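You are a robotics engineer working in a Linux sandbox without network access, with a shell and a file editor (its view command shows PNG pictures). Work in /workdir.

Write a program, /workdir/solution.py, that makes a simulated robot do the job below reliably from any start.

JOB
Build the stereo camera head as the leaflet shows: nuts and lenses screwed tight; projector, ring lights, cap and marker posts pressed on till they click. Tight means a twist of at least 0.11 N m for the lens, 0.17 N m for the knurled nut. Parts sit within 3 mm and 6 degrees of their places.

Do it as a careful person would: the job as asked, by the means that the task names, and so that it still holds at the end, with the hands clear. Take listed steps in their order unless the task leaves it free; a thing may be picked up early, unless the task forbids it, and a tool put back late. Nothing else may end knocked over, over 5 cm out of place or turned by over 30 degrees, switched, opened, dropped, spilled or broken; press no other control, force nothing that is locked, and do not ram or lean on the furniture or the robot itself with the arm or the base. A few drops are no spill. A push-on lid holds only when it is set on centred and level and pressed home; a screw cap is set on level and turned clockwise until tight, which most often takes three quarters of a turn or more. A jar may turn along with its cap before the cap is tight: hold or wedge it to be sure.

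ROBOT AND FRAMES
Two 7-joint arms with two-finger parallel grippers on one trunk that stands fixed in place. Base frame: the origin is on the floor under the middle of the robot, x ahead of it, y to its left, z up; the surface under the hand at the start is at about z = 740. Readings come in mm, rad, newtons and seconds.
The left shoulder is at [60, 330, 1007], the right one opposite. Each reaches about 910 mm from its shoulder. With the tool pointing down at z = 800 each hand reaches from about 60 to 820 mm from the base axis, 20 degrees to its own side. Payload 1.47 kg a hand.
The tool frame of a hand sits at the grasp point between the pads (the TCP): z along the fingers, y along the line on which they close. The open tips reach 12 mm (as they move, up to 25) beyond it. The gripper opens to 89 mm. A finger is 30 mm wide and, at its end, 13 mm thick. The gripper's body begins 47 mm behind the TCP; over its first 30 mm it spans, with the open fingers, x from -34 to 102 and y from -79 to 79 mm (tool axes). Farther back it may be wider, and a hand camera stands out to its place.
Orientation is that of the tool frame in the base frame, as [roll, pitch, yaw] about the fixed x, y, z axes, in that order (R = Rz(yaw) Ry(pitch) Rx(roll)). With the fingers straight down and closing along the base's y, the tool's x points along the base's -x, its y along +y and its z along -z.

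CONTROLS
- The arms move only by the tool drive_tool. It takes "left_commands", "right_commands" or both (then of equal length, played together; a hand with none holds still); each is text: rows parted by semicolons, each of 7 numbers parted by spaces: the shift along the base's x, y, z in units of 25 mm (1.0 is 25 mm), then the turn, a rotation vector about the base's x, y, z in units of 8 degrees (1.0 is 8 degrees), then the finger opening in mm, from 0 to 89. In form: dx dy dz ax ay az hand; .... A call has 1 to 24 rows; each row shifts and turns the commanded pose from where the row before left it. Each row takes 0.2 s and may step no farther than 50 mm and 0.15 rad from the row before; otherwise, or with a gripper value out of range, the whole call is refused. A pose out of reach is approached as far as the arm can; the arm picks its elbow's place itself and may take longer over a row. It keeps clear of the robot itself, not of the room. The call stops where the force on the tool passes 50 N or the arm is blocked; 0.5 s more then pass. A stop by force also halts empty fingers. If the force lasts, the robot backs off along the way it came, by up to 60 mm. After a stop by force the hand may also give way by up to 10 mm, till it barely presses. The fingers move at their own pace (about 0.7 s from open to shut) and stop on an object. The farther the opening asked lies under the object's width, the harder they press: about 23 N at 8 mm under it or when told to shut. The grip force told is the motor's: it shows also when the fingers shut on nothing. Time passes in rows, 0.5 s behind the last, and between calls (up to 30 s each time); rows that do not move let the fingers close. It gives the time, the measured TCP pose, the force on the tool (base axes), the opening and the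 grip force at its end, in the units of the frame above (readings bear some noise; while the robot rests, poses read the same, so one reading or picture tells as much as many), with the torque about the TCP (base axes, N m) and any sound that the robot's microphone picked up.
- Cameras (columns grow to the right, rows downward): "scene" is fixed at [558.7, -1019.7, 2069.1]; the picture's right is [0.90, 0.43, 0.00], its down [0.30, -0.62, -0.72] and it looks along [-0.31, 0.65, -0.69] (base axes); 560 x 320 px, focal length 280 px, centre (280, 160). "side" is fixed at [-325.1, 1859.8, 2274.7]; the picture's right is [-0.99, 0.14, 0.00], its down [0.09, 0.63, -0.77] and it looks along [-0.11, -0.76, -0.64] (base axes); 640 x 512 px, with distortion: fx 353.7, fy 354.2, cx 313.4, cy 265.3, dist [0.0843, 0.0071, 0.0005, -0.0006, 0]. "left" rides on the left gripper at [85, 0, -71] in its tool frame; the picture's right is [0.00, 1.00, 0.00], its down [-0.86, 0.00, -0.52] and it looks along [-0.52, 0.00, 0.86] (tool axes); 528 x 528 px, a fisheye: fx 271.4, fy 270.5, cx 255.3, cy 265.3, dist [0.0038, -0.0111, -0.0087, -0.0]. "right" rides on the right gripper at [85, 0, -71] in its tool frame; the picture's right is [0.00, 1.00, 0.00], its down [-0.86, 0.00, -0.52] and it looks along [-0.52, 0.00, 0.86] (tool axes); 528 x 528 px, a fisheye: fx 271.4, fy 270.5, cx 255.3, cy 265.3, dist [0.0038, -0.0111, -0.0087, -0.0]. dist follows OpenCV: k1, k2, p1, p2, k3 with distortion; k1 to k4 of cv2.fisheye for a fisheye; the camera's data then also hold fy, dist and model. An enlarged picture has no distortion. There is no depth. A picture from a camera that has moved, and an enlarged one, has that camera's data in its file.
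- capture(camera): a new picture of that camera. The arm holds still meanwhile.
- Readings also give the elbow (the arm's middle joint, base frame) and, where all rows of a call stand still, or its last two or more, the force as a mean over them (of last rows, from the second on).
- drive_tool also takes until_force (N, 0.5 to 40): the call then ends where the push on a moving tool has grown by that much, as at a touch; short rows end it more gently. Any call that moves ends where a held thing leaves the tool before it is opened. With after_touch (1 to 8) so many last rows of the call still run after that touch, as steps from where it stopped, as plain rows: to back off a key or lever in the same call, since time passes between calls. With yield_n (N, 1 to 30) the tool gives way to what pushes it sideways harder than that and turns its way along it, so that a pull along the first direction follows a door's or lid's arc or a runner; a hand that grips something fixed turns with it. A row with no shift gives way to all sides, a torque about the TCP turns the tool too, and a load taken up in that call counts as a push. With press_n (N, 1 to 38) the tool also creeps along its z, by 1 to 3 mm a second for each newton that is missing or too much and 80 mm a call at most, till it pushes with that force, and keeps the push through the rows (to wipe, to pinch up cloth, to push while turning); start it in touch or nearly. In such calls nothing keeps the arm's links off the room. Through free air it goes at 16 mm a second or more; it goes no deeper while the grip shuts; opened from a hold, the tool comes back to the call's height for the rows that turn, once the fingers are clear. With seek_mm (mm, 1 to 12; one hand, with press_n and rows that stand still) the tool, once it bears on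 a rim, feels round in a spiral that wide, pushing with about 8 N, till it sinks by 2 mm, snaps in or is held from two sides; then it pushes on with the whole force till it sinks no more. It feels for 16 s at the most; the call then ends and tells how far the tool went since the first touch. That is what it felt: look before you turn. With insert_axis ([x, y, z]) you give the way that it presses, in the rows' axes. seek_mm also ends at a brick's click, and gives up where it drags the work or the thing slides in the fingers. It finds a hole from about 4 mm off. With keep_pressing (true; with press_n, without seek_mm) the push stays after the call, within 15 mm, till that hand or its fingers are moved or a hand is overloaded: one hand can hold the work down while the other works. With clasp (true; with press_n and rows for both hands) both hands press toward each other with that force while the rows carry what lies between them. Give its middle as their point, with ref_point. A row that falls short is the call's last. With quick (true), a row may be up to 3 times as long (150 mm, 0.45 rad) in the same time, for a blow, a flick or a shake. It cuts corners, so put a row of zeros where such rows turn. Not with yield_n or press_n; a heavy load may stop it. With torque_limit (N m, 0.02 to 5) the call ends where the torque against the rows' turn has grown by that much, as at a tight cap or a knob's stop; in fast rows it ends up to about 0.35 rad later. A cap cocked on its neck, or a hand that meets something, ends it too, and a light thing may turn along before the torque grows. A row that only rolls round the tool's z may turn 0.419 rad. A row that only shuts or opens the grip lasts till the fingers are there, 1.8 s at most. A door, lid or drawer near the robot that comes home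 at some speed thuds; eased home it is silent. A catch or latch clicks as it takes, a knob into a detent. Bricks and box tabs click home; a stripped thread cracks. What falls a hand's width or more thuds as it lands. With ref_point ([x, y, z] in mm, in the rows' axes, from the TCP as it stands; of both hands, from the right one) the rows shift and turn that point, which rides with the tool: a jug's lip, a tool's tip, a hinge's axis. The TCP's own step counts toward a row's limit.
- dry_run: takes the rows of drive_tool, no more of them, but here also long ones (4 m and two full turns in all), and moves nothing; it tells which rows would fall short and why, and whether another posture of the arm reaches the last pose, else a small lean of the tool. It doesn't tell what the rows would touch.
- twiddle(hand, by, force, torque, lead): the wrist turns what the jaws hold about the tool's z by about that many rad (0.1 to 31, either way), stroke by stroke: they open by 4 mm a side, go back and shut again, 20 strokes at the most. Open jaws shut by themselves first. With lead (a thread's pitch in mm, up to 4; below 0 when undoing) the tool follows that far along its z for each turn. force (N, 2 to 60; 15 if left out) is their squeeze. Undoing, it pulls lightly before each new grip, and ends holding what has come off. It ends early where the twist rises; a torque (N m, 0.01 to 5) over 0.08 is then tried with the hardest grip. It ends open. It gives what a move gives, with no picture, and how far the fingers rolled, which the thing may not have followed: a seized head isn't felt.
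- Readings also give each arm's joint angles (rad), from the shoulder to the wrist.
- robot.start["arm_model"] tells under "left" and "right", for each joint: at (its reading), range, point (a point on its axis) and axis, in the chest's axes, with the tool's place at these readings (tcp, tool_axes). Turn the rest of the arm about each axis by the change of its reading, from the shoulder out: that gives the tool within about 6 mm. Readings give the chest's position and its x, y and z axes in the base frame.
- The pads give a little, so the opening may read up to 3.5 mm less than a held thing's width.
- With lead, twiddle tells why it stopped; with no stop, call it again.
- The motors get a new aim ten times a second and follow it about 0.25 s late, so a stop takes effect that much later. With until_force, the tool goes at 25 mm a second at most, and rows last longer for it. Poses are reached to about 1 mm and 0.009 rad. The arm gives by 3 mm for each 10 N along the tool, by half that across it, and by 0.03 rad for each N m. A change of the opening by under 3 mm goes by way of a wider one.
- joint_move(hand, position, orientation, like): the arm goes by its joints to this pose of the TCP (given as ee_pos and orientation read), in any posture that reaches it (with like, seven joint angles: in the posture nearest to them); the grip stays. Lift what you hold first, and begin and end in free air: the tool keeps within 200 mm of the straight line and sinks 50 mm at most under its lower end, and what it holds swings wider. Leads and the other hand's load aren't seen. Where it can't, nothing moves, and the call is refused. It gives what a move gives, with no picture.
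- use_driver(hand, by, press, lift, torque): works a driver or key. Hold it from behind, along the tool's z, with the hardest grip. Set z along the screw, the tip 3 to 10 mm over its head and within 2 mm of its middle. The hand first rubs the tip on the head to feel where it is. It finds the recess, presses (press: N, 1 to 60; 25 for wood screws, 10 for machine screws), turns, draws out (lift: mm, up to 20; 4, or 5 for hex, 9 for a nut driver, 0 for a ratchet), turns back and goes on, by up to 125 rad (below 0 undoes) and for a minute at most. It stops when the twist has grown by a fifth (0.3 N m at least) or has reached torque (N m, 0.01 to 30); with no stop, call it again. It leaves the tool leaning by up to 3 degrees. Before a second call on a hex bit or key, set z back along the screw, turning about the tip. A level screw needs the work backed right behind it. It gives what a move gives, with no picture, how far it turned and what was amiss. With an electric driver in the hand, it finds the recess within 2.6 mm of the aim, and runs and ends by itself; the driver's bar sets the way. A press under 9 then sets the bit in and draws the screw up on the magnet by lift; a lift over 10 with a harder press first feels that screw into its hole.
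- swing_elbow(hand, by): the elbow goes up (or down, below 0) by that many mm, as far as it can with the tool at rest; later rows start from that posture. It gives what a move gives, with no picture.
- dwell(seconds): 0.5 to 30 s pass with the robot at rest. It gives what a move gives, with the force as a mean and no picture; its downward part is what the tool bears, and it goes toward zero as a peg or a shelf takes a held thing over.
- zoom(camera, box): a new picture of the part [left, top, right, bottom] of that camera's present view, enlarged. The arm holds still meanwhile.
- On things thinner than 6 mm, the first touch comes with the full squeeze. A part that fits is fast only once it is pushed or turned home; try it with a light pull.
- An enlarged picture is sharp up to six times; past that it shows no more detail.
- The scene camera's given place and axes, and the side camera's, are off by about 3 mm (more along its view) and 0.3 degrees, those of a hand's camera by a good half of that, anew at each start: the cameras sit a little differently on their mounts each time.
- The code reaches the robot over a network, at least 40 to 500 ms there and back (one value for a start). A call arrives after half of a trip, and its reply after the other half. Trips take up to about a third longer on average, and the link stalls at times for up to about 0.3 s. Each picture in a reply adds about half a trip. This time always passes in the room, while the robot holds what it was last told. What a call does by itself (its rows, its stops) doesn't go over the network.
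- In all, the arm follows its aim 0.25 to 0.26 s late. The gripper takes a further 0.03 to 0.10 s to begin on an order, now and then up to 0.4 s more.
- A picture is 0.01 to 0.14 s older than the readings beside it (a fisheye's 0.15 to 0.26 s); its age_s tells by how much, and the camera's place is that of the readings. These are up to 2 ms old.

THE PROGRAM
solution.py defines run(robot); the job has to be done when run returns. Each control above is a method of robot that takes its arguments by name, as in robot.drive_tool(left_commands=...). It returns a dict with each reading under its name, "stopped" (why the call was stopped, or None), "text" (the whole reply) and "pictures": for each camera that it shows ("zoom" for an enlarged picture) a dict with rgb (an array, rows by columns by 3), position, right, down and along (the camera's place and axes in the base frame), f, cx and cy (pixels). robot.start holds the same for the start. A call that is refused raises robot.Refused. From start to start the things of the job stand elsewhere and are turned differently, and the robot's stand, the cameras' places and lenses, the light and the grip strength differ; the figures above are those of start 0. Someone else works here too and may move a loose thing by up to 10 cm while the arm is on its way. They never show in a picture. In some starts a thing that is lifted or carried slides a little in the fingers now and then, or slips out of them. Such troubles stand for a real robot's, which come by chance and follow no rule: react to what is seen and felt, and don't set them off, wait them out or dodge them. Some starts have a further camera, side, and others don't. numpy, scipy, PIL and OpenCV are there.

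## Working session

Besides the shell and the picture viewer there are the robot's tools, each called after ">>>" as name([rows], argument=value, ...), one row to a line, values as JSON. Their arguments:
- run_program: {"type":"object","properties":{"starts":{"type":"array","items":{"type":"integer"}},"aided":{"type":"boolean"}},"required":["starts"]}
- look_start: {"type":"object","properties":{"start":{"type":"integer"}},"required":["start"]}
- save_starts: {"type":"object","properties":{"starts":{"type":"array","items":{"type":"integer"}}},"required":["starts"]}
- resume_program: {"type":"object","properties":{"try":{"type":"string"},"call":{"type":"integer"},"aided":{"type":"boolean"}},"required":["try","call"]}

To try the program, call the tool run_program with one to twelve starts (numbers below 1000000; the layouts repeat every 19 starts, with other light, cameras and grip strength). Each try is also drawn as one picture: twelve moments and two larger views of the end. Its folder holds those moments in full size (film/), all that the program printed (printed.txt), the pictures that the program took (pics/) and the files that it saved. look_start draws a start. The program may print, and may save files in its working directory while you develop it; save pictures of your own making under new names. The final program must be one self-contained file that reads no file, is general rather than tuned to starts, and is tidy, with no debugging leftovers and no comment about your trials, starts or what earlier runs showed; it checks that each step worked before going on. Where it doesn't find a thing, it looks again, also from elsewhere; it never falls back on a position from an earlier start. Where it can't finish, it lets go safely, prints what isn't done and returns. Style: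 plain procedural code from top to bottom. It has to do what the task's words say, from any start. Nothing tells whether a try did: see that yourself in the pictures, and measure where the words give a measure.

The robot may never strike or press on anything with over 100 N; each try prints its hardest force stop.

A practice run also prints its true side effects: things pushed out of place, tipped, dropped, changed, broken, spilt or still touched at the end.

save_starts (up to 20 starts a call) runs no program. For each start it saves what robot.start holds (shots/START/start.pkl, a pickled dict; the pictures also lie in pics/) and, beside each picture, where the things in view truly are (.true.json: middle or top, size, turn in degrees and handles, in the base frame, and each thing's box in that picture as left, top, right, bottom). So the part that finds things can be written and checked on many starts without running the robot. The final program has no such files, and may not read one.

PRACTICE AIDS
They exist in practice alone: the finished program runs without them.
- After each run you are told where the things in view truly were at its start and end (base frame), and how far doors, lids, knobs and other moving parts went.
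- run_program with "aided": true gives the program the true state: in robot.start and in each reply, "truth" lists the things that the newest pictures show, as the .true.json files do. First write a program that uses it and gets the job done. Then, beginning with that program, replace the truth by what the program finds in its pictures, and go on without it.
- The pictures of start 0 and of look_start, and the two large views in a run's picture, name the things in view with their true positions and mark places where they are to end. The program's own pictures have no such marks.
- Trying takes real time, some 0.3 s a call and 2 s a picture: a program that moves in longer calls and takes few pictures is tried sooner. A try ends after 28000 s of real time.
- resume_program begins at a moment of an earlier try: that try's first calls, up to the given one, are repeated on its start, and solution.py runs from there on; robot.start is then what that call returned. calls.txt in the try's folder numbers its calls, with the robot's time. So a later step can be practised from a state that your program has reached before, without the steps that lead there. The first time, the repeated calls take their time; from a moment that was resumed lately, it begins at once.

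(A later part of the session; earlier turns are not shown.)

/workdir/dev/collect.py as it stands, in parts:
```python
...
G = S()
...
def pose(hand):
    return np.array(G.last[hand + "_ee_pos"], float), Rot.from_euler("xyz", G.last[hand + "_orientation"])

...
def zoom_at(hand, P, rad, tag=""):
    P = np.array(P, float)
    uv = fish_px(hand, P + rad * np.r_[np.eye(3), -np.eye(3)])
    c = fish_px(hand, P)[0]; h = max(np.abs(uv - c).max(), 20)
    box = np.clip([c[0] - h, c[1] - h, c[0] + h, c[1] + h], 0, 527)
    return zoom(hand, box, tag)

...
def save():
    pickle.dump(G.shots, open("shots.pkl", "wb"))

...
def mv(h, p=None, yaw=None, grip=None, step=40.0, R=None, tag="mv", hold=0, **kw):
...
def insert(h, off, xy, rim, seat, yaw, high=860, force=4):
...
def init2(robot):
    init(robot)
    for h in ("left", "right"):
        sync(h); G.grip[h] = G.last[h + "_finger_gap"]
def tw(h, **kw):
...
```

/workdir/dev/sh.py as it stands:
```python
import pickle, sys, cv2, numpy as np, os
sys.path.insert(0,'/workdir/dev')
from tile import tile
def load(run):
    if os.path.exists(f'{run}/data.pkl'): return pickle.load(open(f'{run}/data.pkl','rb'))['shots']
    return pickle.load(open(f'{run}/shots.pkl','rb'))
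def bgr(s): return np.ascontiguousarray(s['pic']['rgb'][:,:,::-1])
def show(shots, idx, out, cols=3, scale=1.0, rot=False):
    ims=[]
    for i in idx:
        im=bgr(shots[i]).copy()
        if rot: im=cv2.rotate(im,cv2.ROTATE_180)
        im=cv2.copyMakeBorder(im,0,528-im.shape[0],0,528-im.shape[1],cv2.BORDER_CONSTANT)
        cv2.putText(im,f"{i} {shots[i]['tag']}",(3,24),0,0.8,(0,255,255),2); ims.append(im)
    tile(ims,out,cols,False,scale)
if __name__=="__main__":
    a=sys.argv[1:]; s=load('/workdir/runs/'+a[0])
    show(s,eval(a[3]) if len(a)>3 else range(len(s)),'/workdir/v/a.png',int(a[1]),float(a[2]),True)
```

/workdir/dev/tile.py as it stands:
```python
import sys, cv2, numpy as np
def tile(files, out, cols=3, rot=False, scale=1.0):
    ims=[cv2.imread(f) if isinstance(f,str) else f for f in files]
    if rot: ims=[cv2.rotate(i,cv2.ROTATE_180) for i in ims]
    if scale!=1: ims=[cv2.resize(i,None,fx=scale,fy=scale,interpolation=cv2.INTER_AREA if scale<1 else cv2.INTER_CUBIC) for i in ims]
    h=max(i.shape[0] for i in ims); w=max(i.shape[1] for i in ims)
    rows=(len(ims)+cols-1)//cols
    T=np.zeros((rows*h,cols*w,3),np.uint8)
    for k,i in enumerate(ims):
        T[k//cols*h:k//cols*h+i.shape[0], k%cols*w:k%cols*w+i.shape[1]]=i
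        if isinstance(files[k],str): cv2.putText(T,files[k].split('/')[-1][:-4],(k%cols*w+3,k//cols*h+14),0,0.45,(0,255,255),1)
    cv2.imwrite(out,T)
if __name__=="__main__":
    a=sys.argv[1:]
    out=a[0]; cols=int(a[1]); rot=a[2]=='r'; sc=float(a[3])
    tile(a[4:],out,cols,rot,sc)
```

>>> run_program(starts=[4,5,6,7,8,9,10,11,12,13,14,15], aided=true)

```text
start 4: the program ran to its end; ended at 230 s after 163 calls; force stops 0; side effects: none; picture: runs/019_start4/film.png
truly, at the start (base frame, mm): face plate middle [561.0, 89.0, 744.0], turned -89.0 degrees; camera module middle [553.0, 299.0, 761.0], turned 16.0 degrees; camera module middle [304.0, -190.0, 761.0], turned -18.0 degrees; dot projector middle [375.0, 370.0, 765.0], turned 148.0 degrees; diffuser cap middle [590.0, -90.0, 746.0], turned -110.0 degrees; lens middle [393.0, 265.0, 759.0], turned 172.0 degrees; ring light middle [673.0, 182.0, 747.0], turned -96.0 degrees; knurled nut middle [461.0, 262.0, 748.0], turned -99.0 degrees; lens middle [539.0, -249.0, 759.0], turned -177.0 degrees; ring light middle [382.0, -88.0, 747.0], turned -90.0 degrees; knurled nut middle [407.0, -191.0, 748.0], turned 73.0 degrees; marker post middle [310.0, 150.0, 789.0], turned 90.0 degrees; marker post middle [310.0, 90.0, 789.0], turned 90.0 degrees; marker post middle [310.0, 30.0, 789.0], turned 90.0 degrees; stereo head body middle [445.0, 90.0, 767.0], turned -90.0 degrees; leaflet middle [827.0, 46.0, 873.0], turned -90.0 degrees
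truly, at the end (base frame, mm): face plate middle [562.0, 90.0, 744.0], turned -89.0 degrees; camera module middle [552.0, 299.0, 761.0], turned 16.0 degrees; camera module middle [304.0, -190.0, 761.0], turned -18.0 degrees; dot projector middle [325.0, 386.0, 765.0], turned 149.0 degrees; diffuser cap middle [591.0, -88.0, 746.0], turned -110.0 degrees; lens middle [393.0, 265.0, 759.0], turned 172.0 degrees; ring light middle [673.0, 181.0, 747.0], turned -96.0 degrees; knurled nut middle [461.0, 262.0, 748.0], turned -99.0 degrees; lens middle [540.0, -249.0, 759.0], turned -175.0 degrees; ring light middle [382.0, -88.0, 747.0], turned -90.0 degrees; knurled nut middle [406.0, -191.0, 748.0], turned 73.0 degrees; marker post middle [395.0, 190.0, 789.0], turned 90.0 degrees; marker post middle [310.0, 90.0, 789.0], turned 90.0 degrees; marker post middle [310.0, 30.0, 789.0], turned 90.0 degrees; stereo head body middle [445.0, 90.0, 767.0], turned -90.0 degrees; leaflet middle [827.0, 46.0, 873.0], turned -90.0 degrees
MOVED dot projector [375. 370. 765.] [325.0, 386.0, 765.0]
   settled 1 [ 0.  -0.2 -0.5]
149 mv l [395.2 189.9 831.6] F[0.7, 0.4, -0.3] T[0.02, -0.1, 0.03] gap 17.5/28.2 J7 -1.019 {'stopped': 'stopped in row 7 (left hand): the force on the tool changed by as much as was asked; the commanded pose now li', 'heard': 'snap'}
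[  0.2  -0.1 -10.1]
152 mv l [395.2 190.  831.6] F[0.0, -0.7, 1.8] T[0.01, -0.03, -0.03] gap 17.5/28.1 J7 -1.023 {'stopped': 'stopped in row 7 (left hand): the force on the tool changed by as much as was asked; the commanded pose now li'}
[  0.2   0.  -10.1]
153 open l [394.6 191.3 831.3] F[-0.3, 0.5, 0.1] T[0.03, 0.02, -0.01] gap 40.1/0.1 J7 -1.019

start 5: the program crashed; ended at 18 s after 15 calls; force stops 0; side effects: none; picture: runs/019_start5/film.png
truly, at the start (base frame, mm): face plate middle [622.0, 176.0, 744.0], turned -96.0 degrees; camera module middle [700.0, 354.0, 761.0], turned -113.0 degrees; camera module middle [347.0, -288.0, 761.0], turned 155.0 degrees; dot projector middle [451.0, 379.0, 765.0], turned -25.0 degrees; diffuser cap middle [485.0, -110.0, 746.0], turned 131.0 degrees; lens middle [394.0, 215.0, 759.0], turned -153.0 degrees; ring light middle [403.0, 301.0, 747.0], turned 55.0 degrees; knurled nut middle [469.0, 302.0, 748.0], turned 180.0 degrees; lens middle [409.0, -145.0, 759.0], turned 107.0 degrees; ring light middle [566.0, -110.0, 747.0], turned -156.0 degrees; knurled nut middle [446.0, -201.0, 748.0], turned -148.0 degrees; marker post middle [360.0, 150.0, 789.0], turned 90.0 degrees; marker post middle [360.0, 90.0, 789.0], turned 90.0 degrees; marker post middle [360.0, 30.0, 789.0], turned 90.0 degrees; stereo head body middle [495.0, 90.0, 767.0], turned -90.0 degrees
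truly, at the end (base frame, mm): face plate middle [622.0, 176.0, 744.0], turned -96.0 degrees; camera module middle [700.0, 354.0, 761.0], turned -113.0 degrees; camera module middle [347.0, -288.0, 761.0], turned 155.0 degrees; dot projector middle [451.0, 379.0, 765.0], turned -25.0 degrees; diffuser cap middle [485.0, -110.0, 746.0], turned 131.0 degrees; lens middle [394.0, 215.0, 759.0], turned -153.0 degrees; ring light middle [403.0, 301.0, 747.0], turned 55.0 degrees; knurled nut middle [469.0, 302.0, 748.0], turned 180.0 degrees; lens middle [409.0, -145.0, 759.0], turned 107.0 degrees; ring light middle [566.0, -110.0, 747.0], turned -156.0 degrees; knurled nut middle [446.0, -201.0, 748.0], turned -148.0 degrees; marker post middle [360.0, 150.0, 789.0], turned 90.0 degrees; marker post middle [360.0, 90.0, 789.0], turned 90.0 degrees; marker post middle [360.0, 30.0, 789.0], turned 90.0 degrees; red plug middle [345.0, -418.0, 747.0], turned 0.0 degrees; white plug middle [434.0, -465.0, 746.0], turned 0.0 degrees
REACH 12]
right_elbow: [-21.7, -367.2, 1293.1]
left joints allow a turn about the tool's z of: [6.283, 0.0]
chest position: [0.1, 0.1, 1007.1]
chest axes: [[1.0, 0.0, 0.0], [0.0, 1.0, 0.0], [0.0, 0.0, 1.0]]
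Traceback (most recent call last):
  File "solution.py", line 296, in run
    mv(h,p,R=R,tag="",hold=1); zoom_at(h,B+[0,s*10,0],135,"calib")
    ~~^^^^^^^^^^^^^^^^^^^^^^^
  File "solution.py", line 115, in mv
    if "out of reach" in G.last["text"]: print("REACH", G.last["text"][-200:]); raise SystemError
                                                                                ^^^^^^^^^^^^^^^^^
SystemError

start 6: the program ran to its end; ended at 246 s after 172 calls; force stops 0; side effects: none; picture: runs/019_start6/film.png
truly, at the start (base frame, mm): face plate middle [668.0, 57.0, 744.0], turned -95.0 degrees; camera module middle [461.0, 201.0, 761.0], turned -96.0 degrees; camera module middle [602.0, -204.0, 761.0], turned 87.0 degrees; dot projector middle [611.0, 332.0, 765.0], turned 83.0 degrees; diffuser cap middle [592.0, 46.0, 746.0], turned 71.0 degrees; lens middle [541.0, 282.0, 759.0], turned -58.0 degrees; ring light middle [627.0, 254.0, 747.0], turned -135.0 degrees; knurled nut middle [378.0, 189.0, 748.0], turned -64.0 degrees; lens middle [622.0, -272.0, 759.0], turned -144.0 degrees; ring light middle [493.0, -258.0, 747.0], turned -69.0 degrees; knurled nut middle [332.0, -388.0, 748.0], turned -172.0 degrees; marker post middle [360.0, 50.0, 789.0], turned 90.0 degrees; marker post middle [360.0, -10.0, 789.0], turned 90.0 degrees; marker post middle [360.0, -70.0, 789.0], turned 90.0 degrees; stereo head body middle [495.0, -10.0, 767.0], turned -90.0 degrees
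truly, at the end (base frame, mm): face plate middle [669.0, 57.0, 744.0], turned -95.0 degrees; camera module middle [462.0, 201.0, 761.0], turned -96.0 degrees; camera module middle [602.0, -204.0, 761.0], turned 87.0 degrees; dot projector middle [611.0, 333.0, 765.0], turned 83.0 degrees; diffuser cap middle [591.0, 46.0, 746.0], turned 71.0 degrees; lens middle [541.0, 282.0, 759.0], turned -58.0 degrees; ring light middle [717.0, 282.0, 747.0], turned -137.0 degrees; knurled nut middle [379.0, 189.0, 748.0], turned -64.0 degrees; lens middle [622.0, -272.0, 759.0], turned -144.0 degrees; ring light middle [493.0, -258.0, 747.0], turned -69.0 degrees; knurled nut middle [332.0, -388.0, 748.0], turned -172.0 degrees; marker post middle [445.0, 90.0, 789.0], turned 90.0 degrees; marker post middle [360.0, -10.0, 789.0], turned 90.0 degrees; marker post middle [360.0, -70.0, 789.0], turned 90.0 degrees; stereo head body middle [495.0, -10.0, 767.0], turned -90.0 degrees; red plug middle [345.0, -518.0, 747.0], turned 0.0 degrees
   ring light carried [-28.99804013 -89.8292207   17.43659306] gap 0.0 22.1 (array([-30.7, -90.4,  79.9]), 0, [717.0, 282.0, 747.0]) 144
DROPPED {'name': 'ring light', 'centre': [717.0, 282.0, 747.0], 'size': [54.0, 54.0, 14.0], 'yaw': -137.0, 'tilt': 0, 'foot_top_z': [740.0, 754.0]} [626.  252.2 899.6]
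   settled 1 [0.3 0.1 0.1]
240 mv l [444.6  90.6 831.1] F[1.3, 0.5, 0.3] T[-0.02, 0.1, 0.0] gap 17.4/26.8 J7 -0.997 {'stopped': 'stopped in row 7 (left hand): the force on the tool changed by as much as was asked; the commanded pose now li', 'heard': 'snap'}
[ -0.4   0.6 -10.6]
243 mv l [444.7  90.5 831. ] F[0.1, -0.1, 0.5] T[0.01, -0.01, 0.02] gap 17.4/27.3 J7 -0.995 {'stopped': 'stopped in row 9 (left hand): the force on the tool changed by as much as was asked; the commanded pose now li'}
[ -0.3   0.5 -10.7]
244 open l [444.7  90.5 831. ] F[0.2, -1.0, 0.3] T[-0.02, 0.02, -0.01] gap 40.1/0.2 J7 -0.995

start 7: the program ran to its end; ended at 240 s after 145 calls; force stops 0; side effects: none; picture: runs/019_start7/film.png
truly, at the start (base frame, mm): face plate middle [662.0, -9.0, 744.0], turned 69.0 degrees; camera module middle [453.0, 308.0, 761.0], turned 152.0 degrees; camera module middle [383.0, -56.0, 761.0], turned 110.0 degrees; dot projector middle [387.0, 261.0, 765.0], turned -161.0 degrees; diffuser cap middle [597.0, -195.0, 746.0], turned 148.0 degrees; lens middle [372.0, 431.0, 759.0], turned -176.0 degrees; ring light middle [683.0, 261.0, 747.0], turned 116.0 degrees; knurled nut middle [526.0, 363.0, 748.0], turned 58.0 degrees; lens middle [394.0, -251.0, 759.0], turned -98.0 degrees; ring light middle [392.0, -145.0, 747.0], turned 111.0 degrees; knurled nut middle [401.0, 104.0, 748.0], turned -63.0 degrees; marker post middle [360.0, 150.0, 789.0], turned 90.0 degrees; marker post middle [360.0, 90.0, 789.0], turned 90.0 degrees; marker post middle [360.0, 30.0, 789.0], turned 90.0 degrees; stereo head body middle [495.0, 90.0, 767.0], turned -90.0 degrees; yellow plug middle [522.0, -408.0, 746.0], turned 0.0 degrees
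truly, at the end (base frame, mm): face plate middle [664.0, -10.0, 744.0], turned 69.0 degrees; camera module middle [454.0, 310.0, 761.0], turned 152.0 degrees; camera module middle [383.0, -56.0, 761.0], turned 110.0 degrees; dot projector middle [387.0, 261.0, 765.0], turned -161.0 degrees; diffuser cap middle [569.0, -287.0, 746.0], turned 149.0 degrees; lens middle [371.0, 430.0, 759.0], turned -176.0 degrees; ring light middle [683.0, 262.0, 747.0], turned 116.0 degrees; knurled nut middle [527.0, 363.0, 748.0], turned 57.0 degrees; lens middle [394.0, -251.0, 759.0], turned -98.0 degrees; ring light middle [392.0, -145.0, 747.0], turned 111.0 degrees; knurled nut middle [401.0, 104.0, 748.0], turned -63.0 degrees; marker post middle [445.0, 190.0, 789.0], turned 90.0 degrees; marker post middle [360.0, 90.0, 789.0], turned 90.0 degrees; marker post middle [360.0, 30.0, 789.0], turned 90.0 degrees; leaflet middle [867.0, 53.0, 873.0], turned -94.0 degrees; stereo head body middle [495.0, 90.0, 767.0], turned -90.0 degrees
   settled 0 [-0.3 -0.3 -0.4]
190 mv l [447.  190.8 841.9] F[0.2, -0.2, 1.3] T[-0.01, 0.03, -0.01] gap 17.8/27.1 J7 -1.829 {'stopped': 'stopped in row 3 (left hand): the force on the tool changed by as much as was asked; the commanded pose now li'}
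[2.  0.8 0.2]
195 seek l [444.7 192.  831. ] F[0.8, 0.7, -0.8] T[-0.05, -0.02, -0.01] gap 17.8/27.0 J7 -1.84 {'stopped': 'stopped in row 3 (left hand): it sank and bears again, or is held from two sides; the commanded pose is now th', 'the left tool went since the first touch': '[-2.1, 0.7, -10.9]', 'heard': 'snap'}
197 mv l [444.7 192.1 831. ] F[0.5, -0.3, 1.0] T[0.01, 0.04, -0.02] gap 17.8/26.9 J7 -1.84 {'stopped': 'stopped in row 7 (left hand): the force on the tool changed by as much as was asked; the commanded pose now li'}
[ -0.3   2.1 -10.7]
200 open l [444.8 192.  831. ] F[1.2, 0.3, 0.2] T[-0.04, 0.03, 0.01] gap 40.4/0.1 J7 -1.838 
MOVED diffuser cap [ 597. -195.  746.] [569.0, -287.0, 746.0]

start 8: the program ran to its end; ended at 247 s after 159 calls; force stops 0; side effects: none; picture: runs/019_start8/film.png
truly, at the start (base frame, mm): face plate middle [737.0, -101.0, 744.0], turned -96.0 degrees; camera module middle [409.0, 231.0, 761.0], turned 85.0 degrees; camera module middle [393.0, -228.0, 761.0], turned -54.0 degrees; dot projector middle [441.0, 312.0, 765.0], turned -143.0 degrees; diffuser cap middle [649.0, -7.0, 746.0], turned 154.0 degrees; lens middle [503.0, 298.0, 759.0], turned 47.0 degrees; ring light middle [696.0, 165.0, 747.0], turned -83.0 degrees; knurled nut middle [526.0, 351.0, 748.0], turned -87.0 degrees; lens middle [476.0, -345.0, 759.0], turned -49.0 degrees; ring light middle [424.0, -100.0, 747.0], turned -8.0 degrees; knurled nut middle [451.0, -163.0, 748.0], turned 88.0 degrees; marker post middle [410.0, 100.0, 789.0], turned 90.0 degrees; marker post middle [410.0, 40.0, 789.0], turned 90.0 degrees; marker post middle [410.0, -20.0, 789.0], turned 90.0 degrees; stereo head body middle [545.0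, 40.0, 767.0], turned -90.0 degrees; red plug middle [395.0, -468.0, 747.0], turned 0.0 degrees
truly, at the end (base frame, mm): face plate middle [737.0, -101.0, 744.0], turned -96.0 degrees; camera module middle [409.0, 231.0, 761.0], turned 85.0 degrees; camera module middle [393.0, -228.0, 761.0], turned -54.0 degrees; dot projector middle [442.0, 313.0, 765.0], turned -143.0 degrees; diffuser cap middle [662.0, 83.0, 746.0], turned 153.0 degrees; lens middle [503.0, 298.0, 759.0], turned 47.0 degrees; ring light middle [696.0, 164.0, 747.0], turned -83.0 degrees; knurled nut middle [526.0, 352.0, 748.0], turned -88.0 degrees; lens middle [477.0, -346.0, 759.0], turned -49.0 degrees; ring light middle [424.0, -100.0, 747.0], turned -8.0 degrees; knurled nut middle [451.0, -163.0, 748.0], turned 88.0 degrees; marker post middle [410.0, 100.0, 789.0], turned 90.0 degrees; marker post middle [410.0, 40.0, 789.0], turned 90.0 degrees; marker post middle [495.0, -70.0, 789.0], turned 90.0 degrees; stereo head body middle [545.0, 40.0, 767.0], turned -90.0 degrees; yellow plug middle [572.0, -458.0, 746.0], turned 0.0 degrees
   diffuser cap carried [89.32392669 13.25236548 21.59214973] gap 0.0 19.5 (array([92.1, 14.2, 84. ]), 0, [662.0, 83.0, 746.0]) 213
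DROPPED {'name': 'diffuser cap', 'centre': [662.0, 83.0, 746.0], 'size': [29.0, 29.0, 13.0], 'yaw': 153.0, 'tilt': 0, 'foot_top_z': [740.0, 753.0]} [648.3  -6.8 900.2]
   settled 2 [ 0.7 -0.4  1.1]
236 mv r [495.5 -70.3 841.5] F[0.0, -0.9, 0.3] T[-0.04, 0.01, -0.01] gap 17.4/24.0 J7 -1.131 {'stopped': 'stopped in row 3 (right hand): the force on the tool changed by as much as was asked; the commanded pose now l'}
[ 0.5 -0.3 -0.2]
241 seek r [494.8 -70.8 830.3] F[0.5, 0.5, 0.2] T[-0.01, -0.02, -0.03] gap 17.4/23.3 J7 -1.126 {'stopped': 'stopped in row 3 (right hand): it sank and bears again, or is held from two sides; the commanded pose is now t', 'the right tool went since the first touch': '[-1.1, -1.0, -11.1]', 'heard': 'snap'}
243 mv r [495.  -70.8 830.3] F[-0.7, -1.2, 0.5] T[0.01, -0.04, 0.01] gap 17.4/23.8 J7 -1.126 {'stopped': 'stopped in row 8 (right hand): the force on the tool changed by as much as was asked; the commanded pose now l'}
[  0.   -0.8 -11.4]
245 open r [495.1 -70.8 830.3] F[-0.2, -0.5, -0.8] T[0.0, 0.0, -0.02] gap 39.6/0.0 J7 -1.126

start 9: the program ran to its end; ended at 209 s after 163 calls; force stops 0; side effects: none; picture: runs/019_start9/film.png
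truly, at the start (base frame, mm): face plate middle [706.0, 97.0, 744.0], turned -115.0 degrees; camera module middle [719.0, 297.0, 761.0], turned -143.0 degrees; camera module middle [779.0, -238.0, 761.0], turned 85.0 degrees; dot projector middle [409.0, 247.0, 765.0], turned -8.0 degrees; diffuser cap middle [474.0, -215.0, 746.0], turned -85.0 degrees; lens middle [544.0, 283.0, 759.0], turned 31.0 degrees; ring light middle [380.0, 172.0, 747.0], turned -173.0 degrees; knurled nut middle [631.0, 298.0, 748.0], turned 82.0 degrees; lens middle [513.0, -147.0, 759.0], turned 114.0 degrees; ring light middle [462.0, -354.0, 747.0], turned -97.0 degrees; knurled nut middle [418.0, -247.0, 748.0], turned -163.0 degrees; marker post middle [410.0, 100.0, 789.0], turned 90.0 degrees; marker post middle [410.0, 40.0, 789.0], turned 90.0 degrees; marker post middle [410.0, -20.0, 789.0], turned 90.0 degrees; stereo head body middle [545.0, 40.0, 767.0], turned -90.0 degrees; yellow plug middle [572.0, -458.0, 746.0], turned 0.0 degrees
truly, at the end (base frame, mm): face plate middle [705.0, 96.0, 744.0], turned -115.0 degrees; camera module middle [719.0, 299.0, 761.0], turned -143.0 degrees; camera module middle [779.0, -238.0, 761.0], turned 85.0 degrees; dot projector middle [409.0, 244.0, 765.0], turned -8.0 degrees; diffuser cap middle [475.0, -214.0, 746.0], turned -87.0 degrees; lens middle [565.0, 367.0, 759.0], turned 33.0 degrees; ring light middle [380.0, 172.0, 747.0], turned -173.0 degrees; knurled nut middle [631.0, 298.0, 748.0], turned 82.0 degrees; lens middle [513.0, -147.0, 759.0], turned 114.0 degrees; ring light middle [462.0, -355.0, 747.0], turned -97.0 degrees; knurled nut middle [417.0, -248.0, 748.0], turned -163.0 degrees; marker post middle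 [495.0, 140.0, 789.0], turned 90.0 degrees; marker post middle [410.0, 40.0, 789.0], turned 90.0 degrees; marker post middle [410.0, -20.0, 789.0], turned 90.0 degrees; stereo head body middle [545.0, 40.0, 767.0], turned -90.0 degrees; yellow plug middle [572.0, -458.0, 746.0], turned 0.0 degrees
MOVED lens [544. 283. 759.] [557.0, 336.0, 760.0]
   settled 1 [ 0.1  0.2 -0.2]
136 mv l [494.8 139.8 830.1] F[0.1, -0.5, 0.1] T[0.02, -0.03, 0.02] gap 17.6/23.5 J7 -1.836 {'heard': 'snap'}
[ -0.2  -0.2 -11.6]
138 mv l [494.8 139.7 830. ] F[-0.7, -1.0, -0.3] T[0.0, 0.02, 0.01] gap 17.6/24.0 J7 -1.833 {'stopped': 'stopped in row 7 (left hand): the force on the tool changed by as much as was asked; the commanded pose now li'}
[ -0.2  -0.3 -11.7]
140 open l [494.8 139.7 830. ] F[0.5, 0.0, 0.1] T[0.01, 0.01, -0.01] gap 39.7/0.1 J7 -1.833

start 10: the program ran to its end; ended at 198 s after 159 calls; force stops 0; side effects: none; picture: runs/019_start10/film.png
truly, at the start (base frame, mm): face plate middle [558.0, 62.0, 744.0], turned -89.0 degrees; camera module middle [329.0, 292.0, 761.0], turned 175.0 degrees; camera module middle [389.0, -203.0, 761.0], turned 130.0 degrees; dot projector middle [321.0, -138.0, 765.0], turned 93.0 degrees; diffuser cap middle [323.0, -200.0, 746.0], turned 175.0 degrees; lens middle [340.0, 178.0, 759.0], turned 140.0 degrees; ring light middle [458.0, 264.0, 747.0], turned -142.0 degrees; knurled nut middle [272.0, 123.0, 748.0], turned -128.0 degrees; lens middle [361.0, -415.0, 759.0], turned 174.0 degrees; ring light middle [509.0, -218.0, 747.0], turned 10.0 degrees; knurled nut middle [392.0, -292.0, 748.0], turned 4.0 degrees; marker post middle [310.0, 50.0, 789.0], turned 90.0 degrees; marker post middle [310.0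, -10.0, 789.0], turned 90.0 degrees; marker post middle [310.0, -70.0, 789.0], turned 90.0 degrees; stereo head body middle [445.0, -10.0, 767.0], turned -90.0 degrees; leaflet middle [802.0, -61.0, 873.0], turned -96.0 degrees
truly, at the end (base frame, mm): face plate middle [558.0, 60.0, 744.0], turned -89.0 degrees; camera module middle [329.0, 292.0, 761.0], turned 175.0 degrees; camera module middle [391.0, -202.0, 761.0], turned 127.0 degrees; dot projector middle [321.0, -138.0, 765.0], turned 93.0 degrees; diffuser cap middle [324.0, -199.0, 746.0], turned 175.0 degrees; lens middle [340.0, 178.0, 759.0], turned 140.0 degrees; ring light middle [457.0, 262.0, 747.0], turned -141.0 degrees; knurled nut middle [272.0, 123.0, 748.0], turned -128.0 degrees; lens middle [361.0, -414.0, 759.0], turned 174.0 degrees; ring light middle [509.0, -218.0, 747.0], turned 10.0 degrees; knurled nut middle [392.0, -293.0, 748.0], turned 4.0 degrees; marker post middle [310.0, 50.0, 789.0], turned 90.0 degrees; marker post middle [310.0, -10.0, 789.0], turned 90.0 degrees; marker post middle [395.0, -120.0, 789.0], turned 90.0 degrees; stereo head body middle [445.0, -10.0, 767.0], turned -90.0 degrees; leaflet middle [802.0, -61.0, 873.0], turned -96.0 degrees
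   settled 1 [ 0.1  0.  -0.1]
193 mv r [ 394.5 -119.8  831. ] F[1.0, 1.2, 0.5] T[0.0, 0.06, 0.0] gap 17.6/27.9 J7 -1.864 {'stopped': 'stopped in row 7 (right hand): the force on the tool changed by as much as was asked; the commanded pose now l', 'heard': 'snap'}
[ -0.5   0.2 -10.7]
195 mv r [ 394.7 -119.7  831. ] F[0.5, -0.1, 1.3] T[0.01, -0.08, 0.01] gap 17.6/28.1 J7 -1.862 {'stopped': 'stopped in row 8 (right hand): the force on the tool changed by as much as was asked; the commanded pose now l'}
[ -0.3   0.3 -10.7]
197 open r [ 394.7 -119.7  831. ] F[0.4, -0.3, 0.3] T[-0.02, 0.0, 0.0] gap 40.2/0.1 J7 -1.862

start 11: the program ran to its end; ended at 201 s after 141 calls; force stops 0; side effects: none; picture: runs/019_start11/film.png
truly, at the start (base frame, mm): face plate middle [669.0, 28.0, 744.0], turned -87.0 degrees; camera module middle [680.0, 367.0, 761.0], turned 46.0 degrees; camera module middle [344.0, -295.0, 761.0], turned -12.0 degrees; dot projector middle [378.0, 177.0, 765.0], turned 28.0 degrees; diffuser cap middle [308.0, -130.0, 746.0], turned -133.0 degrees; lens middle [484.0, 252.0, 759.0], turned -85.0 degrees; ring light middle [624.0, 235.0, 747.0], turned 94.0 degrees; knurled nut middle [522.0, 322.0, 748.0], turned 25.0 degrees; lens middle [485.0, -212.0, 759.0], turned -57.0 degrees; ring light middle [403.0, -151.0, 747.0], turned -90.0 degrees; knurled nut middle [585.0, -226.0, 748.0], turned 49.0 degrees; marker post middle [360.0, 100.0, 789.0], turned 90.0 degrees; marker post middle [360.0, 40.0, 789.0], turned 90.0 degrees; marker post middle [360.0, -20.0, 789.0], turned 90.0 degrees; stereo head body middle [495.0, 40.0, 767.0], turned -90.0 degrees; yellow plug middle [522.0, -458.0, 746.0], turned 0.0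 degrees
truly, at the end (base frame, mm): face plate middle [669.0, 28.0, 744.0], turned -87.0 degrees; camera module middle [682.0, 367.0, 761.0], turned 46.0 degrees; camera module middle [344.0, -295.0, 761.0], turned -12.0 degrees; dot projector middle [378.0, 177.0, 765.0], turned 28.0 degrees; diffuser cap middle [308.0, -130.0, 746.0], turned -133.0 degrees; lens middle [484.0, 252.0, 759.0], turned -85.0 degrees; ring light middle [625.0, 236.0, 747.0], turned 94.0 degrees; knurled nut middle [539.0, 269.0, 748.0], turned 24.0 degrees; lens middle [486.0, -211.0, 759.0], turned -57.0 degrees; ring light middle [403.0, -151.0, 747.0], turned -90.0 degrees; knurled nut middle [585.0, -226.0, 748.0], turned 49.0 degrees; marker post middle [360.0, 100.0, 789.0], turned 90.0 degrees; marker post middle [360.0, 40.0, 789.0], turned 90.0 degrees; marker post middle [445.0, -70.0, 789.0], turned 89.0 degrees; stereo head body middle [495.0, 40.0, 767.0], turned -90.0 degrees; yellow plug middle [522.0, -458.0, 746.0], turned 0.0 degrees
   camera module carried [-0.0757219   0.39918063 17.99902556] gap 35.8 25.2 (array([ 0.1, -0. , 20.5]), 0, [683.0, 368.0, 821.0]) 67
   knurled nut carried [ 53.98778968 -18.00870598  22.46341635] gap 0.0 21.1 (array([ 53.4, -16.5,  83.8]), 0, [539.0, 269.0, 748.0]) 112
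DROPPED {'name': 'knurled nut', 'centre': [539.0, 269.0, 748.0], 'size': [25.0, 24.0, 17.0], 'yaw': 24.0, 'tilt': 0, 'foot_top_z': [740.0, 757.0]} [523.1 321.4 900. ]
   settled 2 [ 0.6 -0.3  0.4]
182 mv r [444.9 -70.7 840.7] F[-0.3, -0.4, 0.0] T[0.02, 0.01, 0.0] gap 17.6/26.1 J7 -1.086 {'stopped': 'stopped in row 3 (right hand): the force on the tool changed by as much as was asked; the commanded pose now l'}
[-0.1 -0.7 -1. ]
196 seek r [445.  -69.1 827.2] F[0.3, 0.4, 0.6] T[-0.02, -0.02, 0.0] gap 17.6/25.9 J7 -1.098 {'stopped': 'stopped in row 3 (right hand): it sank and bears again, or is held from two sides; the commanded pose is now t', 'the right tool went since the first touch': '[0.0, 1.5, -13.3]', 'heard': 'snap'}
198 mv r [445.  -69.  827.2] F[-0.5, -0.7, 0.3] T[-0.03, 0.03, 0.02] gap 17.6/26.4 J7 -1.098 {'stopped': 'stopped in row 9 (right hand): the force on the tool changed by as much as was asked; the commanded pose now l'}
[  0.    1.  -14.5]
   marker post pressed [-1.28390913  0.65976656 40.69651441] gap 17.6 26.4 (array([-1.2,  0.3, 38.2]), 0, [445.0, -70.0, 789.0]) 198
200 open r [445.  -68.9 827.2] F[0.0, 0.7, 0.0] T[-0.02, -0.01, 0.0] gap 40.5/0.1 J7 -1.096

start 12: the program ran to its end; ended at 215 s after 162 calls; force stops 0; side effects: none; picture: runs/019_start12/film.png
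truly, at the start (base frame, mm): face plate middle [735.0, -6.0, 744.0], turned 101.0 degrees; camera module middle [592.0, 287.0, 761.0], turned -49.0 degrees; camera module middle [428.0, -248.0, 761.0], turned -87.0 degrees; dot projector middle [407.0, 242.0, 765.0], turned -41.0 degrees; diffuser cap middle [451.0, -150.0, 746.0], turned -74.0 degrees; lens middle [514.0, 322.0, 759.0], turned -93.0 degrees; ring light middle [673.0, 204.0, 747.0], turned -166.0 degrees; knurled nut middle [520.0, 214.0, 748.0], turned -26.0 degrees; lens middle [592.0, -184.0, 759.0], turned 130.0 degrees; ring light middle [690.0, -198.0, 747.0], turned -130.0 degrees; knurled nut middle [564.0, -291.0, 748.0], turned 17.0 degrees; marker post middle [410.0, 100.0, 789.0], turned 90.0 degrees; marker post middle [410.0, 40.0, 789.0], turned 90.0 degrees; marker post middle [410.0, -20.0, 789.0], turned 90.0 degrees; stereo head body middle [545.0, 40.0, 767.0], turned -90.0 degrees
truly, at the end (base frame, mm): face plate middle [735.0, -6.0, 744.0], turned 101.0 degrees; camera module middle [592.0, 289.0, 761.0], turned -49.0 degrees; camera module middle [428.0, -248.0, 761.0], turned -87.0 degrees; dot projector middle [407.0, 242.0, 765.0], turned -41.0 degrees; diffuser cap middle [452.0, -149.0, 746.0], turned -74.0 degrees; lens middle [513.0, 321.0, 759.0], turned -93.0 degrees; ring light middle [673.0, 204.0, 747.0], turned -166.0 degrees; knurled nut middle [520.0, 214.0, 748.0], turned -26.0 degrees; lens middle [592.0, -184.0, 759.0], turned 130.0 degrees; ring light middle [690.0, -198.0, 747.0], turned -130.0 degrees; knurled nut middle [565.0, -291.0, 748.0], turned 18.0 degrees; marker post middle [410.0, 100.0, 789.0], turned 90.0 degrees; marker post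 middle [495.0, 140.0, 789.0], turned 90.0 degrees; marker post middle [410.0, -20.0, 789.0], turned 90.0 degrees; stereo head body middle [545.0, 40.0, 767.0], turned -90.0 degrees; red plug middle [395.0, -468.0, 747.0], turned 0.0 degrees
   settled 2 [-0.5 -0.8  0.8]
157 mv l [495.6 140.3 841.5] F[-0.1, 0.3, 0.4] T[-0.02, -0.02, -0.01] gap 17.4/27.7 J7 -1.159 {'stopped': 'stopped in row 4 (left hand): the force on the tool changed by as much as was asked; the commanded pose now li'}
[ 0.6  0.3 -0.2]
162 seek l [494.5 139.2 830. ] F[0.5, 0.4, 0.6] T[0.01, -0.01, -0.01] gap 17.4/28.3 J7 -1.161 {'stopped': 'stopped in row 3 (left hand): it sank and bears again, or is held from two sides; the commanded pose is now th', 'the left tool went since the first touch': '[-1.4, -1.1, -11.2]', 'heard': 'snap'}
164 mv l [494.7 139.1 830. ] F[-0.6, 0.1, 0.9] T[-0.01, 0.01, -0.01] gap 17.4/27.9 J7 -1.161 {'stopped': 'stopped in row 8 (left hand): the force on the tool changed by as much as was asked; the commanded pose now li'}
[ -0.3  -0.9 -11.7]
166 open l [494.6 140.1 830. ] F[0.3, 0.1, -0.4] T[-0.02, 0.0, -0.03] gap 40.5/0.1 J7 -1.162

start 13: the program crashed; ended at 2 s after 2 calls; force stops 0; side effects: none; picture: runs/019_start13/film.png
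truly, at the start (base frame, mm): face plate middle [679.0, 55.0, 744.0], turned 101.0 degrees; camera module middle [416.0, 315.0, 761.0], turned 40.0 degrees; camera module middle [617.0, -334.0, 761.0], turned 173.0 degrees; dot projector middle [524.0, 234.0, 765.0], turned 95.0 degrees; diffuser cap middle [732.0, -146.0, 746.0], turned 67.0 degrees; lens middle [590.0, 250.0, 759.0], turned 82.0 degrees; ring light middle [589.0, 322.0, 747.0], turned -79.0 degrees; knurled nut middle [467.0, 256.0, 748.0], turned 133.0 degrees; lens middle [573.0, -204.0, 759.0], turned 136.0 degrees; ring light middle [686.0, -222.0, 747.0], turned -61.0 degrees; knurled nut middle [419.0, -190.0, 748.0], turned -14.0 degrees; marker post middle [410.0, 100.0, 789.0], turned 90.0 degrees; marker post middle [410.0, 40.0, 789.0], turned 90.0 degrees; marker post middle [410.0, -20.0, 789.0], turned 90.0 degrees; stereo head body middle [545.0, 40.0, 767.0], turned -90.0 degrees; red plug middle [395.0, -468.0, 747.0], turned 0.0 degrees
truly, at the end (base frame, mm): face plate middle [679.0, 55.0, 744.0], turned 101.0 degrees; camera module middle [416.0, 315.0, 761.0], turned 40.0 degrees; camera module middle [617.0, -334.0, 761.0], turned 173.0 degrees; dot projector middle [524.0, 234.0, 765.0], turned 95.0 degrees; diffuser cap middle [732.0, -146.0, 746.0], turned 67.0 degrees; lens middle [590.0, 250.0, 759.0], turned 82.0 degrees; ring light middle [589.0, 322.0, 747.0], turned -79.0 degrees; knurled nut middle [467.0, 256.0, 748.0], turned 133.0 degrees; lens middle [573.0, -204.0, 759.0], turned 136.0 degrees; ring light middle [686.0, -222.0, 747.0], turned -61.0 degrees; knurled nut middle [419.0, -190.0, 748.0], turned -14.0 degrees; marker post middle [410.0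, 100.0, 789.0], turned 90.0 degrees; marker post middle [410.0, 40.0, 789.0], turned 90.0 degrees; marker post middle [410.0, -20.0, 789.0], turned 90.0 degrees; stereo head body middle [545.0, 40.0, 767.0], turned -90.0 degrees; red plug middle [395.0, -468.0, 747.0], turned 0.0 degrees
Traceback (most recent call last):
  File "solution.py", line 277, in run
    for h in SIDE: mv(h,[x,205*SIDE[h],1120],10*SIDE[h],tag="")
                   ~~^^^^^^^^^^^^^^^^^^^^^^^^^^^^^^^^^^^^^^^^^^
  File "solution.py", line 106, in mv
    note(G.robot.drive_tool(**{h + "_commands": ";".join(rows[i:i + 24])}, **kw))
         ~~~~~~~~~~~~~~~~~~^^^^^^^^^^^^^^^^^^^^^^^^^^^^^^^^^^^^^^^^^^^^^^^^^^^^^
Refused: 89.1 is not a number from 0 to 89

start 14: the program crashed; ended at 0 s after 1 calls; force stops 0; side effects: none; picture: runs/019_start14/film.png
truly, at the start (base frame, mm): face plate middle [725.0, -26.0, 744.0], turned -87.0 degrees; camera module middle [486.0, 179.0, 761.0], turned 134.0 degrees; camera module middle [453.0, -282.0, 761.0], turned -118.0 degrees; dot projector middle [412.0, 222.0, 765.0], turned 180.0 degrees; diffuser cap middle [387.0, -168.0, 746.0], turned 119.0 degrees; lens middle [756.0, 195.0, 759.0], turned 3.0 degrees; ring light middle [611.0, 202.0, 747.0], turned -33.0 degrees; knurled nut middle [501.0, 342.0, 748.0], turned 11.0 degrees; lens middle [398.0, -362.0, 759.0], turned 82.0 degrees; ring light middle [704.0, -257.0, 747.0], turned 109.0 degrees; knurled nut middle [470.0, -222.0, 748.0], turned -145.0 degrees; marker post middle [410.0, 50.0, 789.0], turned 90.0 degrees; marker post middle [410.0, -10.0, 789.0], turned 90.0 degrees; marker post middle [410.0, -70.0, 789.0], turned 90.0 degrees; stereo head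 body middle [545.0, -10.0, 767.0], turned -90.0 degrees
truly, at the end (base frame, mm): face plate middle [725.0, -26.0, 744.0], turned -87.0 degrees; camera module middle [486.0, 179.0, 761.0], turned 134.0 degrees; camera module middle [453.0, -282.0, 761.0], turned -118.0 degrees; dot projector middle [412.0, 222.0, 765.0], turned 180.0 degrees; diffuser cap middle [387.0, -168.0, 746.0], turned 119.0 degrees; lens middle [756.0, 195.0, 759.0], turned 3.0 degrees; ring light middle [611.0, 202.0, 747.0], turned -33.0 degrees; knurled nut middle [501.0, 342.0, 748.0], turned 11.0 degrees; lens middle [398.0, -362.0, 759.0], turned 82.0 degrees; ring light middle [704.0, -257.0, 747.0], turned 109.0 degrees; knurled nut middle [470.0, -222.0, 748.0], turned -145.0 degrees; marker post middle [410.0, 50.0, 789.0], turned 90.0 degrees; marker post middle [410.0, -10.0, 789.0], turned 90.0 degrees; marker post middle [410.0, -70.0, 789.0], turned 90.0 degrees; stereo head body middle [545.0, -10.0, 767.0], turned -90.0 degrees
Traceback (most recent call last):
  File "solution.py", line 277, in run
    for h in SIDE: mv(h,[x,205*SIDE[h],1120],10*SIDE[h],tag="")
                   ~~^^^^^^^^^^^^^^^^^^^^^^^^^^^^^^^^^^^^^^^^^^
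  File "solution.py", line 106, in mv
    note(G.robot.drive_tool(**{h + "_commands": ";".join(rows[i:i + 24])}, **kw))
         ~~~~~~~~~~~~~~~~~~^^^^^^^^^^^^^^^^^^^^^^^^^^^^^^^^^^^^^^^^^^^^^^^^^^^^^
Refused: 89.1 is not a number from 0 to 89

start 15: the program ran to its end; ended at 234 s after 180 calls; force stops 0; side effects: none; picture: runs/019_start15/film.png
truly, at the start (base frame, mm): face plate middle [688.0, 76.0, 744.0], turned -96.0 degrees; camera module middle [514.0, 275.0, 761.0], turned -158.0 degrees; camera module middle [618.0, -326.0, 761.0], turned 49.0 degrees; dot projector middle [437.0, -155.0, 765.0], turned 82.0 degrees; diffuser cap middle [569.0, -219.0, 746.0], turned -77.0 degrees; lens middle [419.0, 244.0, 759.0], turned -106.0 degrees; ring light middle [432.0, 352.0, 747.0], turned 10.0 degrees; knurled nut middle [586.0, 291.0, 748.0], turned 168.0 degrees; lens middle [740.0, -252.0, 759.0], turned 15.0 degrees; ring light middle [599.0, -150.0, 747.0], turned 70.0 degrees; knurled nut middle [621.0, -249.0, 748.0], turned -95.0 degrees; marker post middle [410.0, 100.0, 789.0], turned 90.0 degrees; marker post middle [410.0, 40.0, 789.0], turned 90.0 degrees; marker post middle [410.0, -20.0, 789.0], turned 90.0 degrees; stereo head body middle [545.0, 40.0, 767.0], turned -90.0 degrees; red plug middle [395.0, -468.0, 747.0], turned 0.0 degrees
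truly, at the end (base frame, mm): face plate middle [688.0, 76.0, 744.0], turned -96.0 degrees; camera module middle [514.0, 275.0, 761.0], turned -158.0 degrees; camera module middle [619.0, -328.0, 761.0], turned 48.0 degrees; dot projector middle [438.0, -155.0, 765.0], turned 82.0 degrees; diffuser cap middle [570.0, -218.0, 746.0], turned -78.0 degrees; lens middle [418.0, 243.0, 759.0], turned -106.0 degrees; ring light middle [432.0, 352.0, 747.0], turned 11.0 degrees; knurled nut middle [586.0, 291.0, 748.0], turned 168.0 degrees; lens middle [740.0, -252.0, 759.0], turned 15.0 degrees; ring light middle [599.0, -150.0, 747.0], turned 70.0 degrees; knurled nut middle [622.0, -250.0, 748.0], turned -94.0 degrees; marker post middle [410.0, 100.0, 789.0], turned 90.0 degrees; marker post middle [410.0, 40.0, 789.0], turned 90.0 degrees; marker post middle [439.0, -66.0, 748.0], turned 90.0 degrees; stereo head body middle [545.0, 40.0, 767.0], turned -90.0 degrees; leaflet middle [882.0, 41.0, 873.0], turned -85.0 degrees
   dot projector carried [-0.50720336 -0.20158053 15.20138514] gap 36.2 27.8 (array([-0.5,  0. , 21.8]), 2, [438.0, -155.0, 820.0]) 178
   marker post carried [ 0.28252143 -0.66692966 41.79850938] gap 18.1 28.1 (array([ 0.3, -2.5, 40.9]), 5, [494.0, -71.0, 826.0]) 216
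   settled 2 [ 1.  -0.3  0.7]
221 mv r [495.3 -69.3 841.1] F[0.9, -0.2, -0.1] T[0.0, -0.02, 0.0] gap 18.1/28.1 J7 -1.134 {'stopped': 'stopped in row 3 (right hand): the force on the tool changed by as much as was asked; the commanded pose now l'}
[ 0.3  0.7 -0.6]
229 seek r [491.7 -70.3 829.7] F[0.0, 0.2, 0.6] T[0.03, 0.02, -0.01] gap 18.5/28.0 J7 -1.136 {'stopped': 'stopped in row 3 (right hand): it sank and bears again, or is held from two sides; the commanded pose is now t', 'the right tool went since the first touch': '[-3.9, -1.5, -11.5]'}
231 mv r [492.6 -69.5 829.4] F[-0.3, -1.1, 1.1] T[-0.03, 0.01, 0.03] gap 18.5/28.1 J7 -1.133 {'stopped': 'stopped in row 11 (right hand): the force on the tool changed by as much as was asked; the commanded pose now '}
[ -2.4   0.5 -12.3]
   marker post pressed [ 0.28252143 -0.66692966 41.79850938] gap 18.5 28.1 (array([ 0.9, -4.3, 40.4]), 9, [488.0, -69.0, 789.0]) 231
233 open r [491.7 -70.2 829.2] F[0.5, -0.4, 1.0] T[0.02, -0.03, -0.03] gap 39.6/0.1 J7 -1.133
```

```bash
cd /workdir; ls runs | tail -12
```

```text
019_start10
019_start11
019_start12
019_start13
019_start14
019_start15
019_start4
019_start5
019_start6
019_start7
019_start8
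019_start9
```

```bash
cd /workdir; grep -h "allow a turn" -r runs/019*/printed.txt | head -3; python3 - <<'EOF'
import sys; sys.path.insert(0,'dev')
from sh import *
S=[]
for n in (4,7,10): S+=load(f'runs/019_start{n}')[:8]
show(S,range(24),'v/a.png',8,0.46,True)
print([ (s['pic']['f'],s['pic']['rgb'].shape) for s in S[:4]])
EOF
```

```text
left joints allow a turn about the tool's z of: [6.283, 0.0]
[(517.9, (528, 528, 3)), (519.1, (528, 528, 3)), (517.9, (528, 528, 3)), (519.1, (528, 528, 3))]
```

View /workdir/v/a.png

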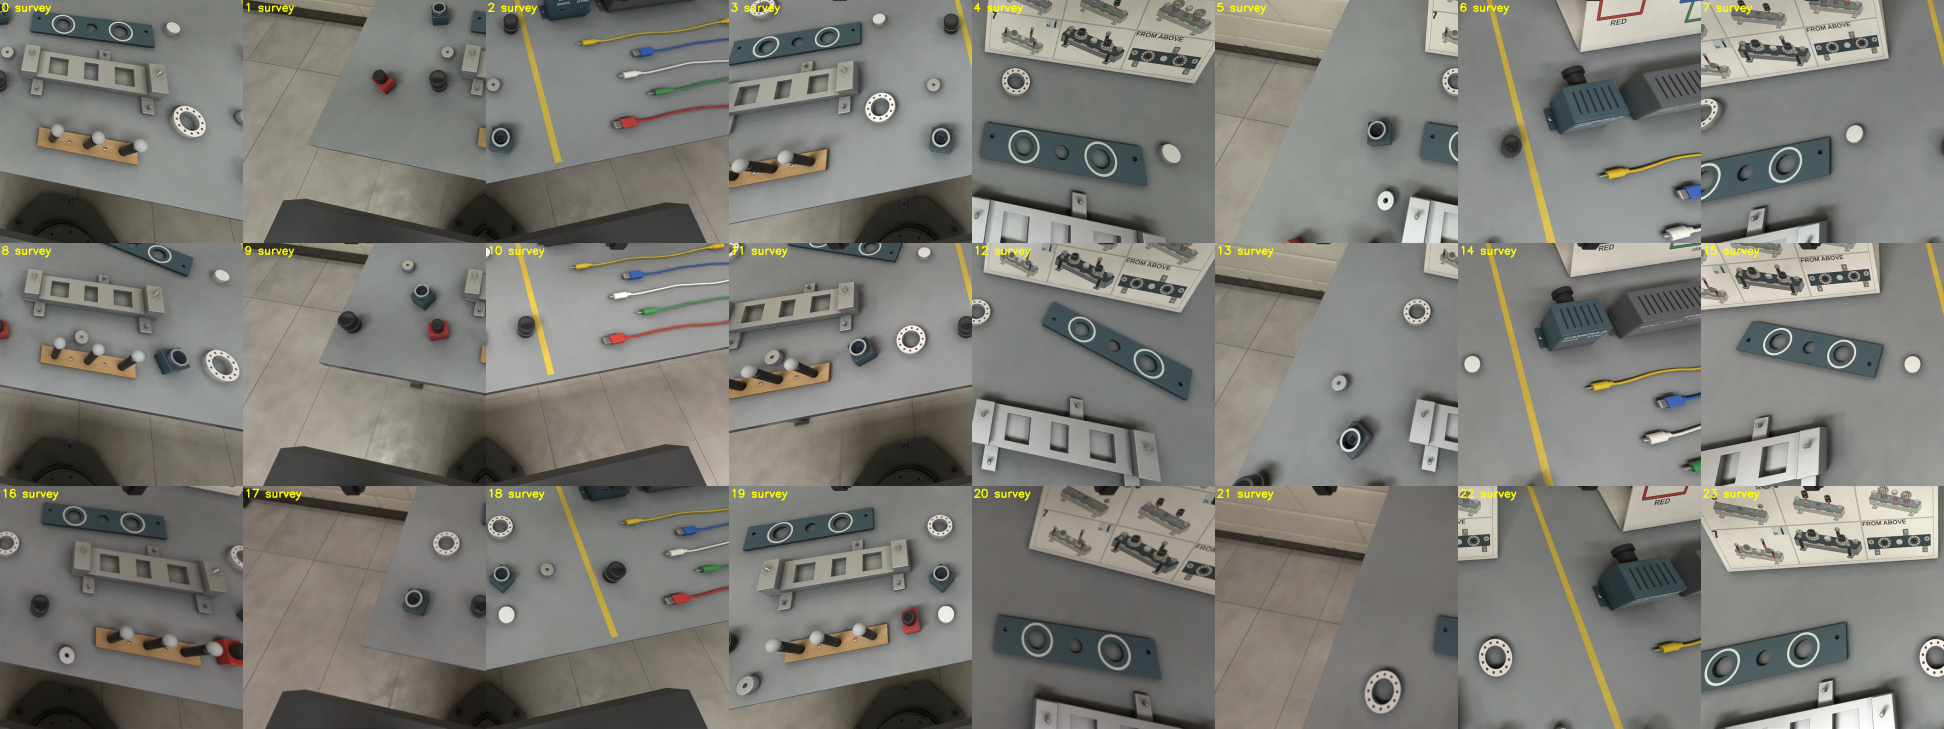

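```bash
cd /workdir; sed -i 's/G.grip\[h\] = G.last\[h + "_finger_gap"\]/G.grip[h] = min(89, G.last[h + "_finger_gap"])/' dev/base.py dev/collect.py; cat dev/base.py > solution.py; cat >> solution.py <<'EOF'
def run(robot):
  try:
    init2(robot)
    mv("right",[480,-120,1180],-30)
    z=np.array([0,-1.,0])
    for x,tag in (([0,0,-1.],"yz"),([-1.,0,0],"xz")):
        x=np.array(x); R=Rot.from_matrix(np.c_[x,np.cross(z,x),z])
        mv("left",[430,-60,930],R=R)
        for g in (76,40,20) if tag=="yz" else (40,):
            mv("left",grip=g,hold=3); p,Q=pose("left")
            zoom_at("right",p+Q.apply([0,0,-70]),130,tag+str(g)); G.shots[-1]["other"]=(p,Q.as_matrix(),G.last["left_finger_gap"])
  finally: save()
EOF
```

```text
(no output)
```

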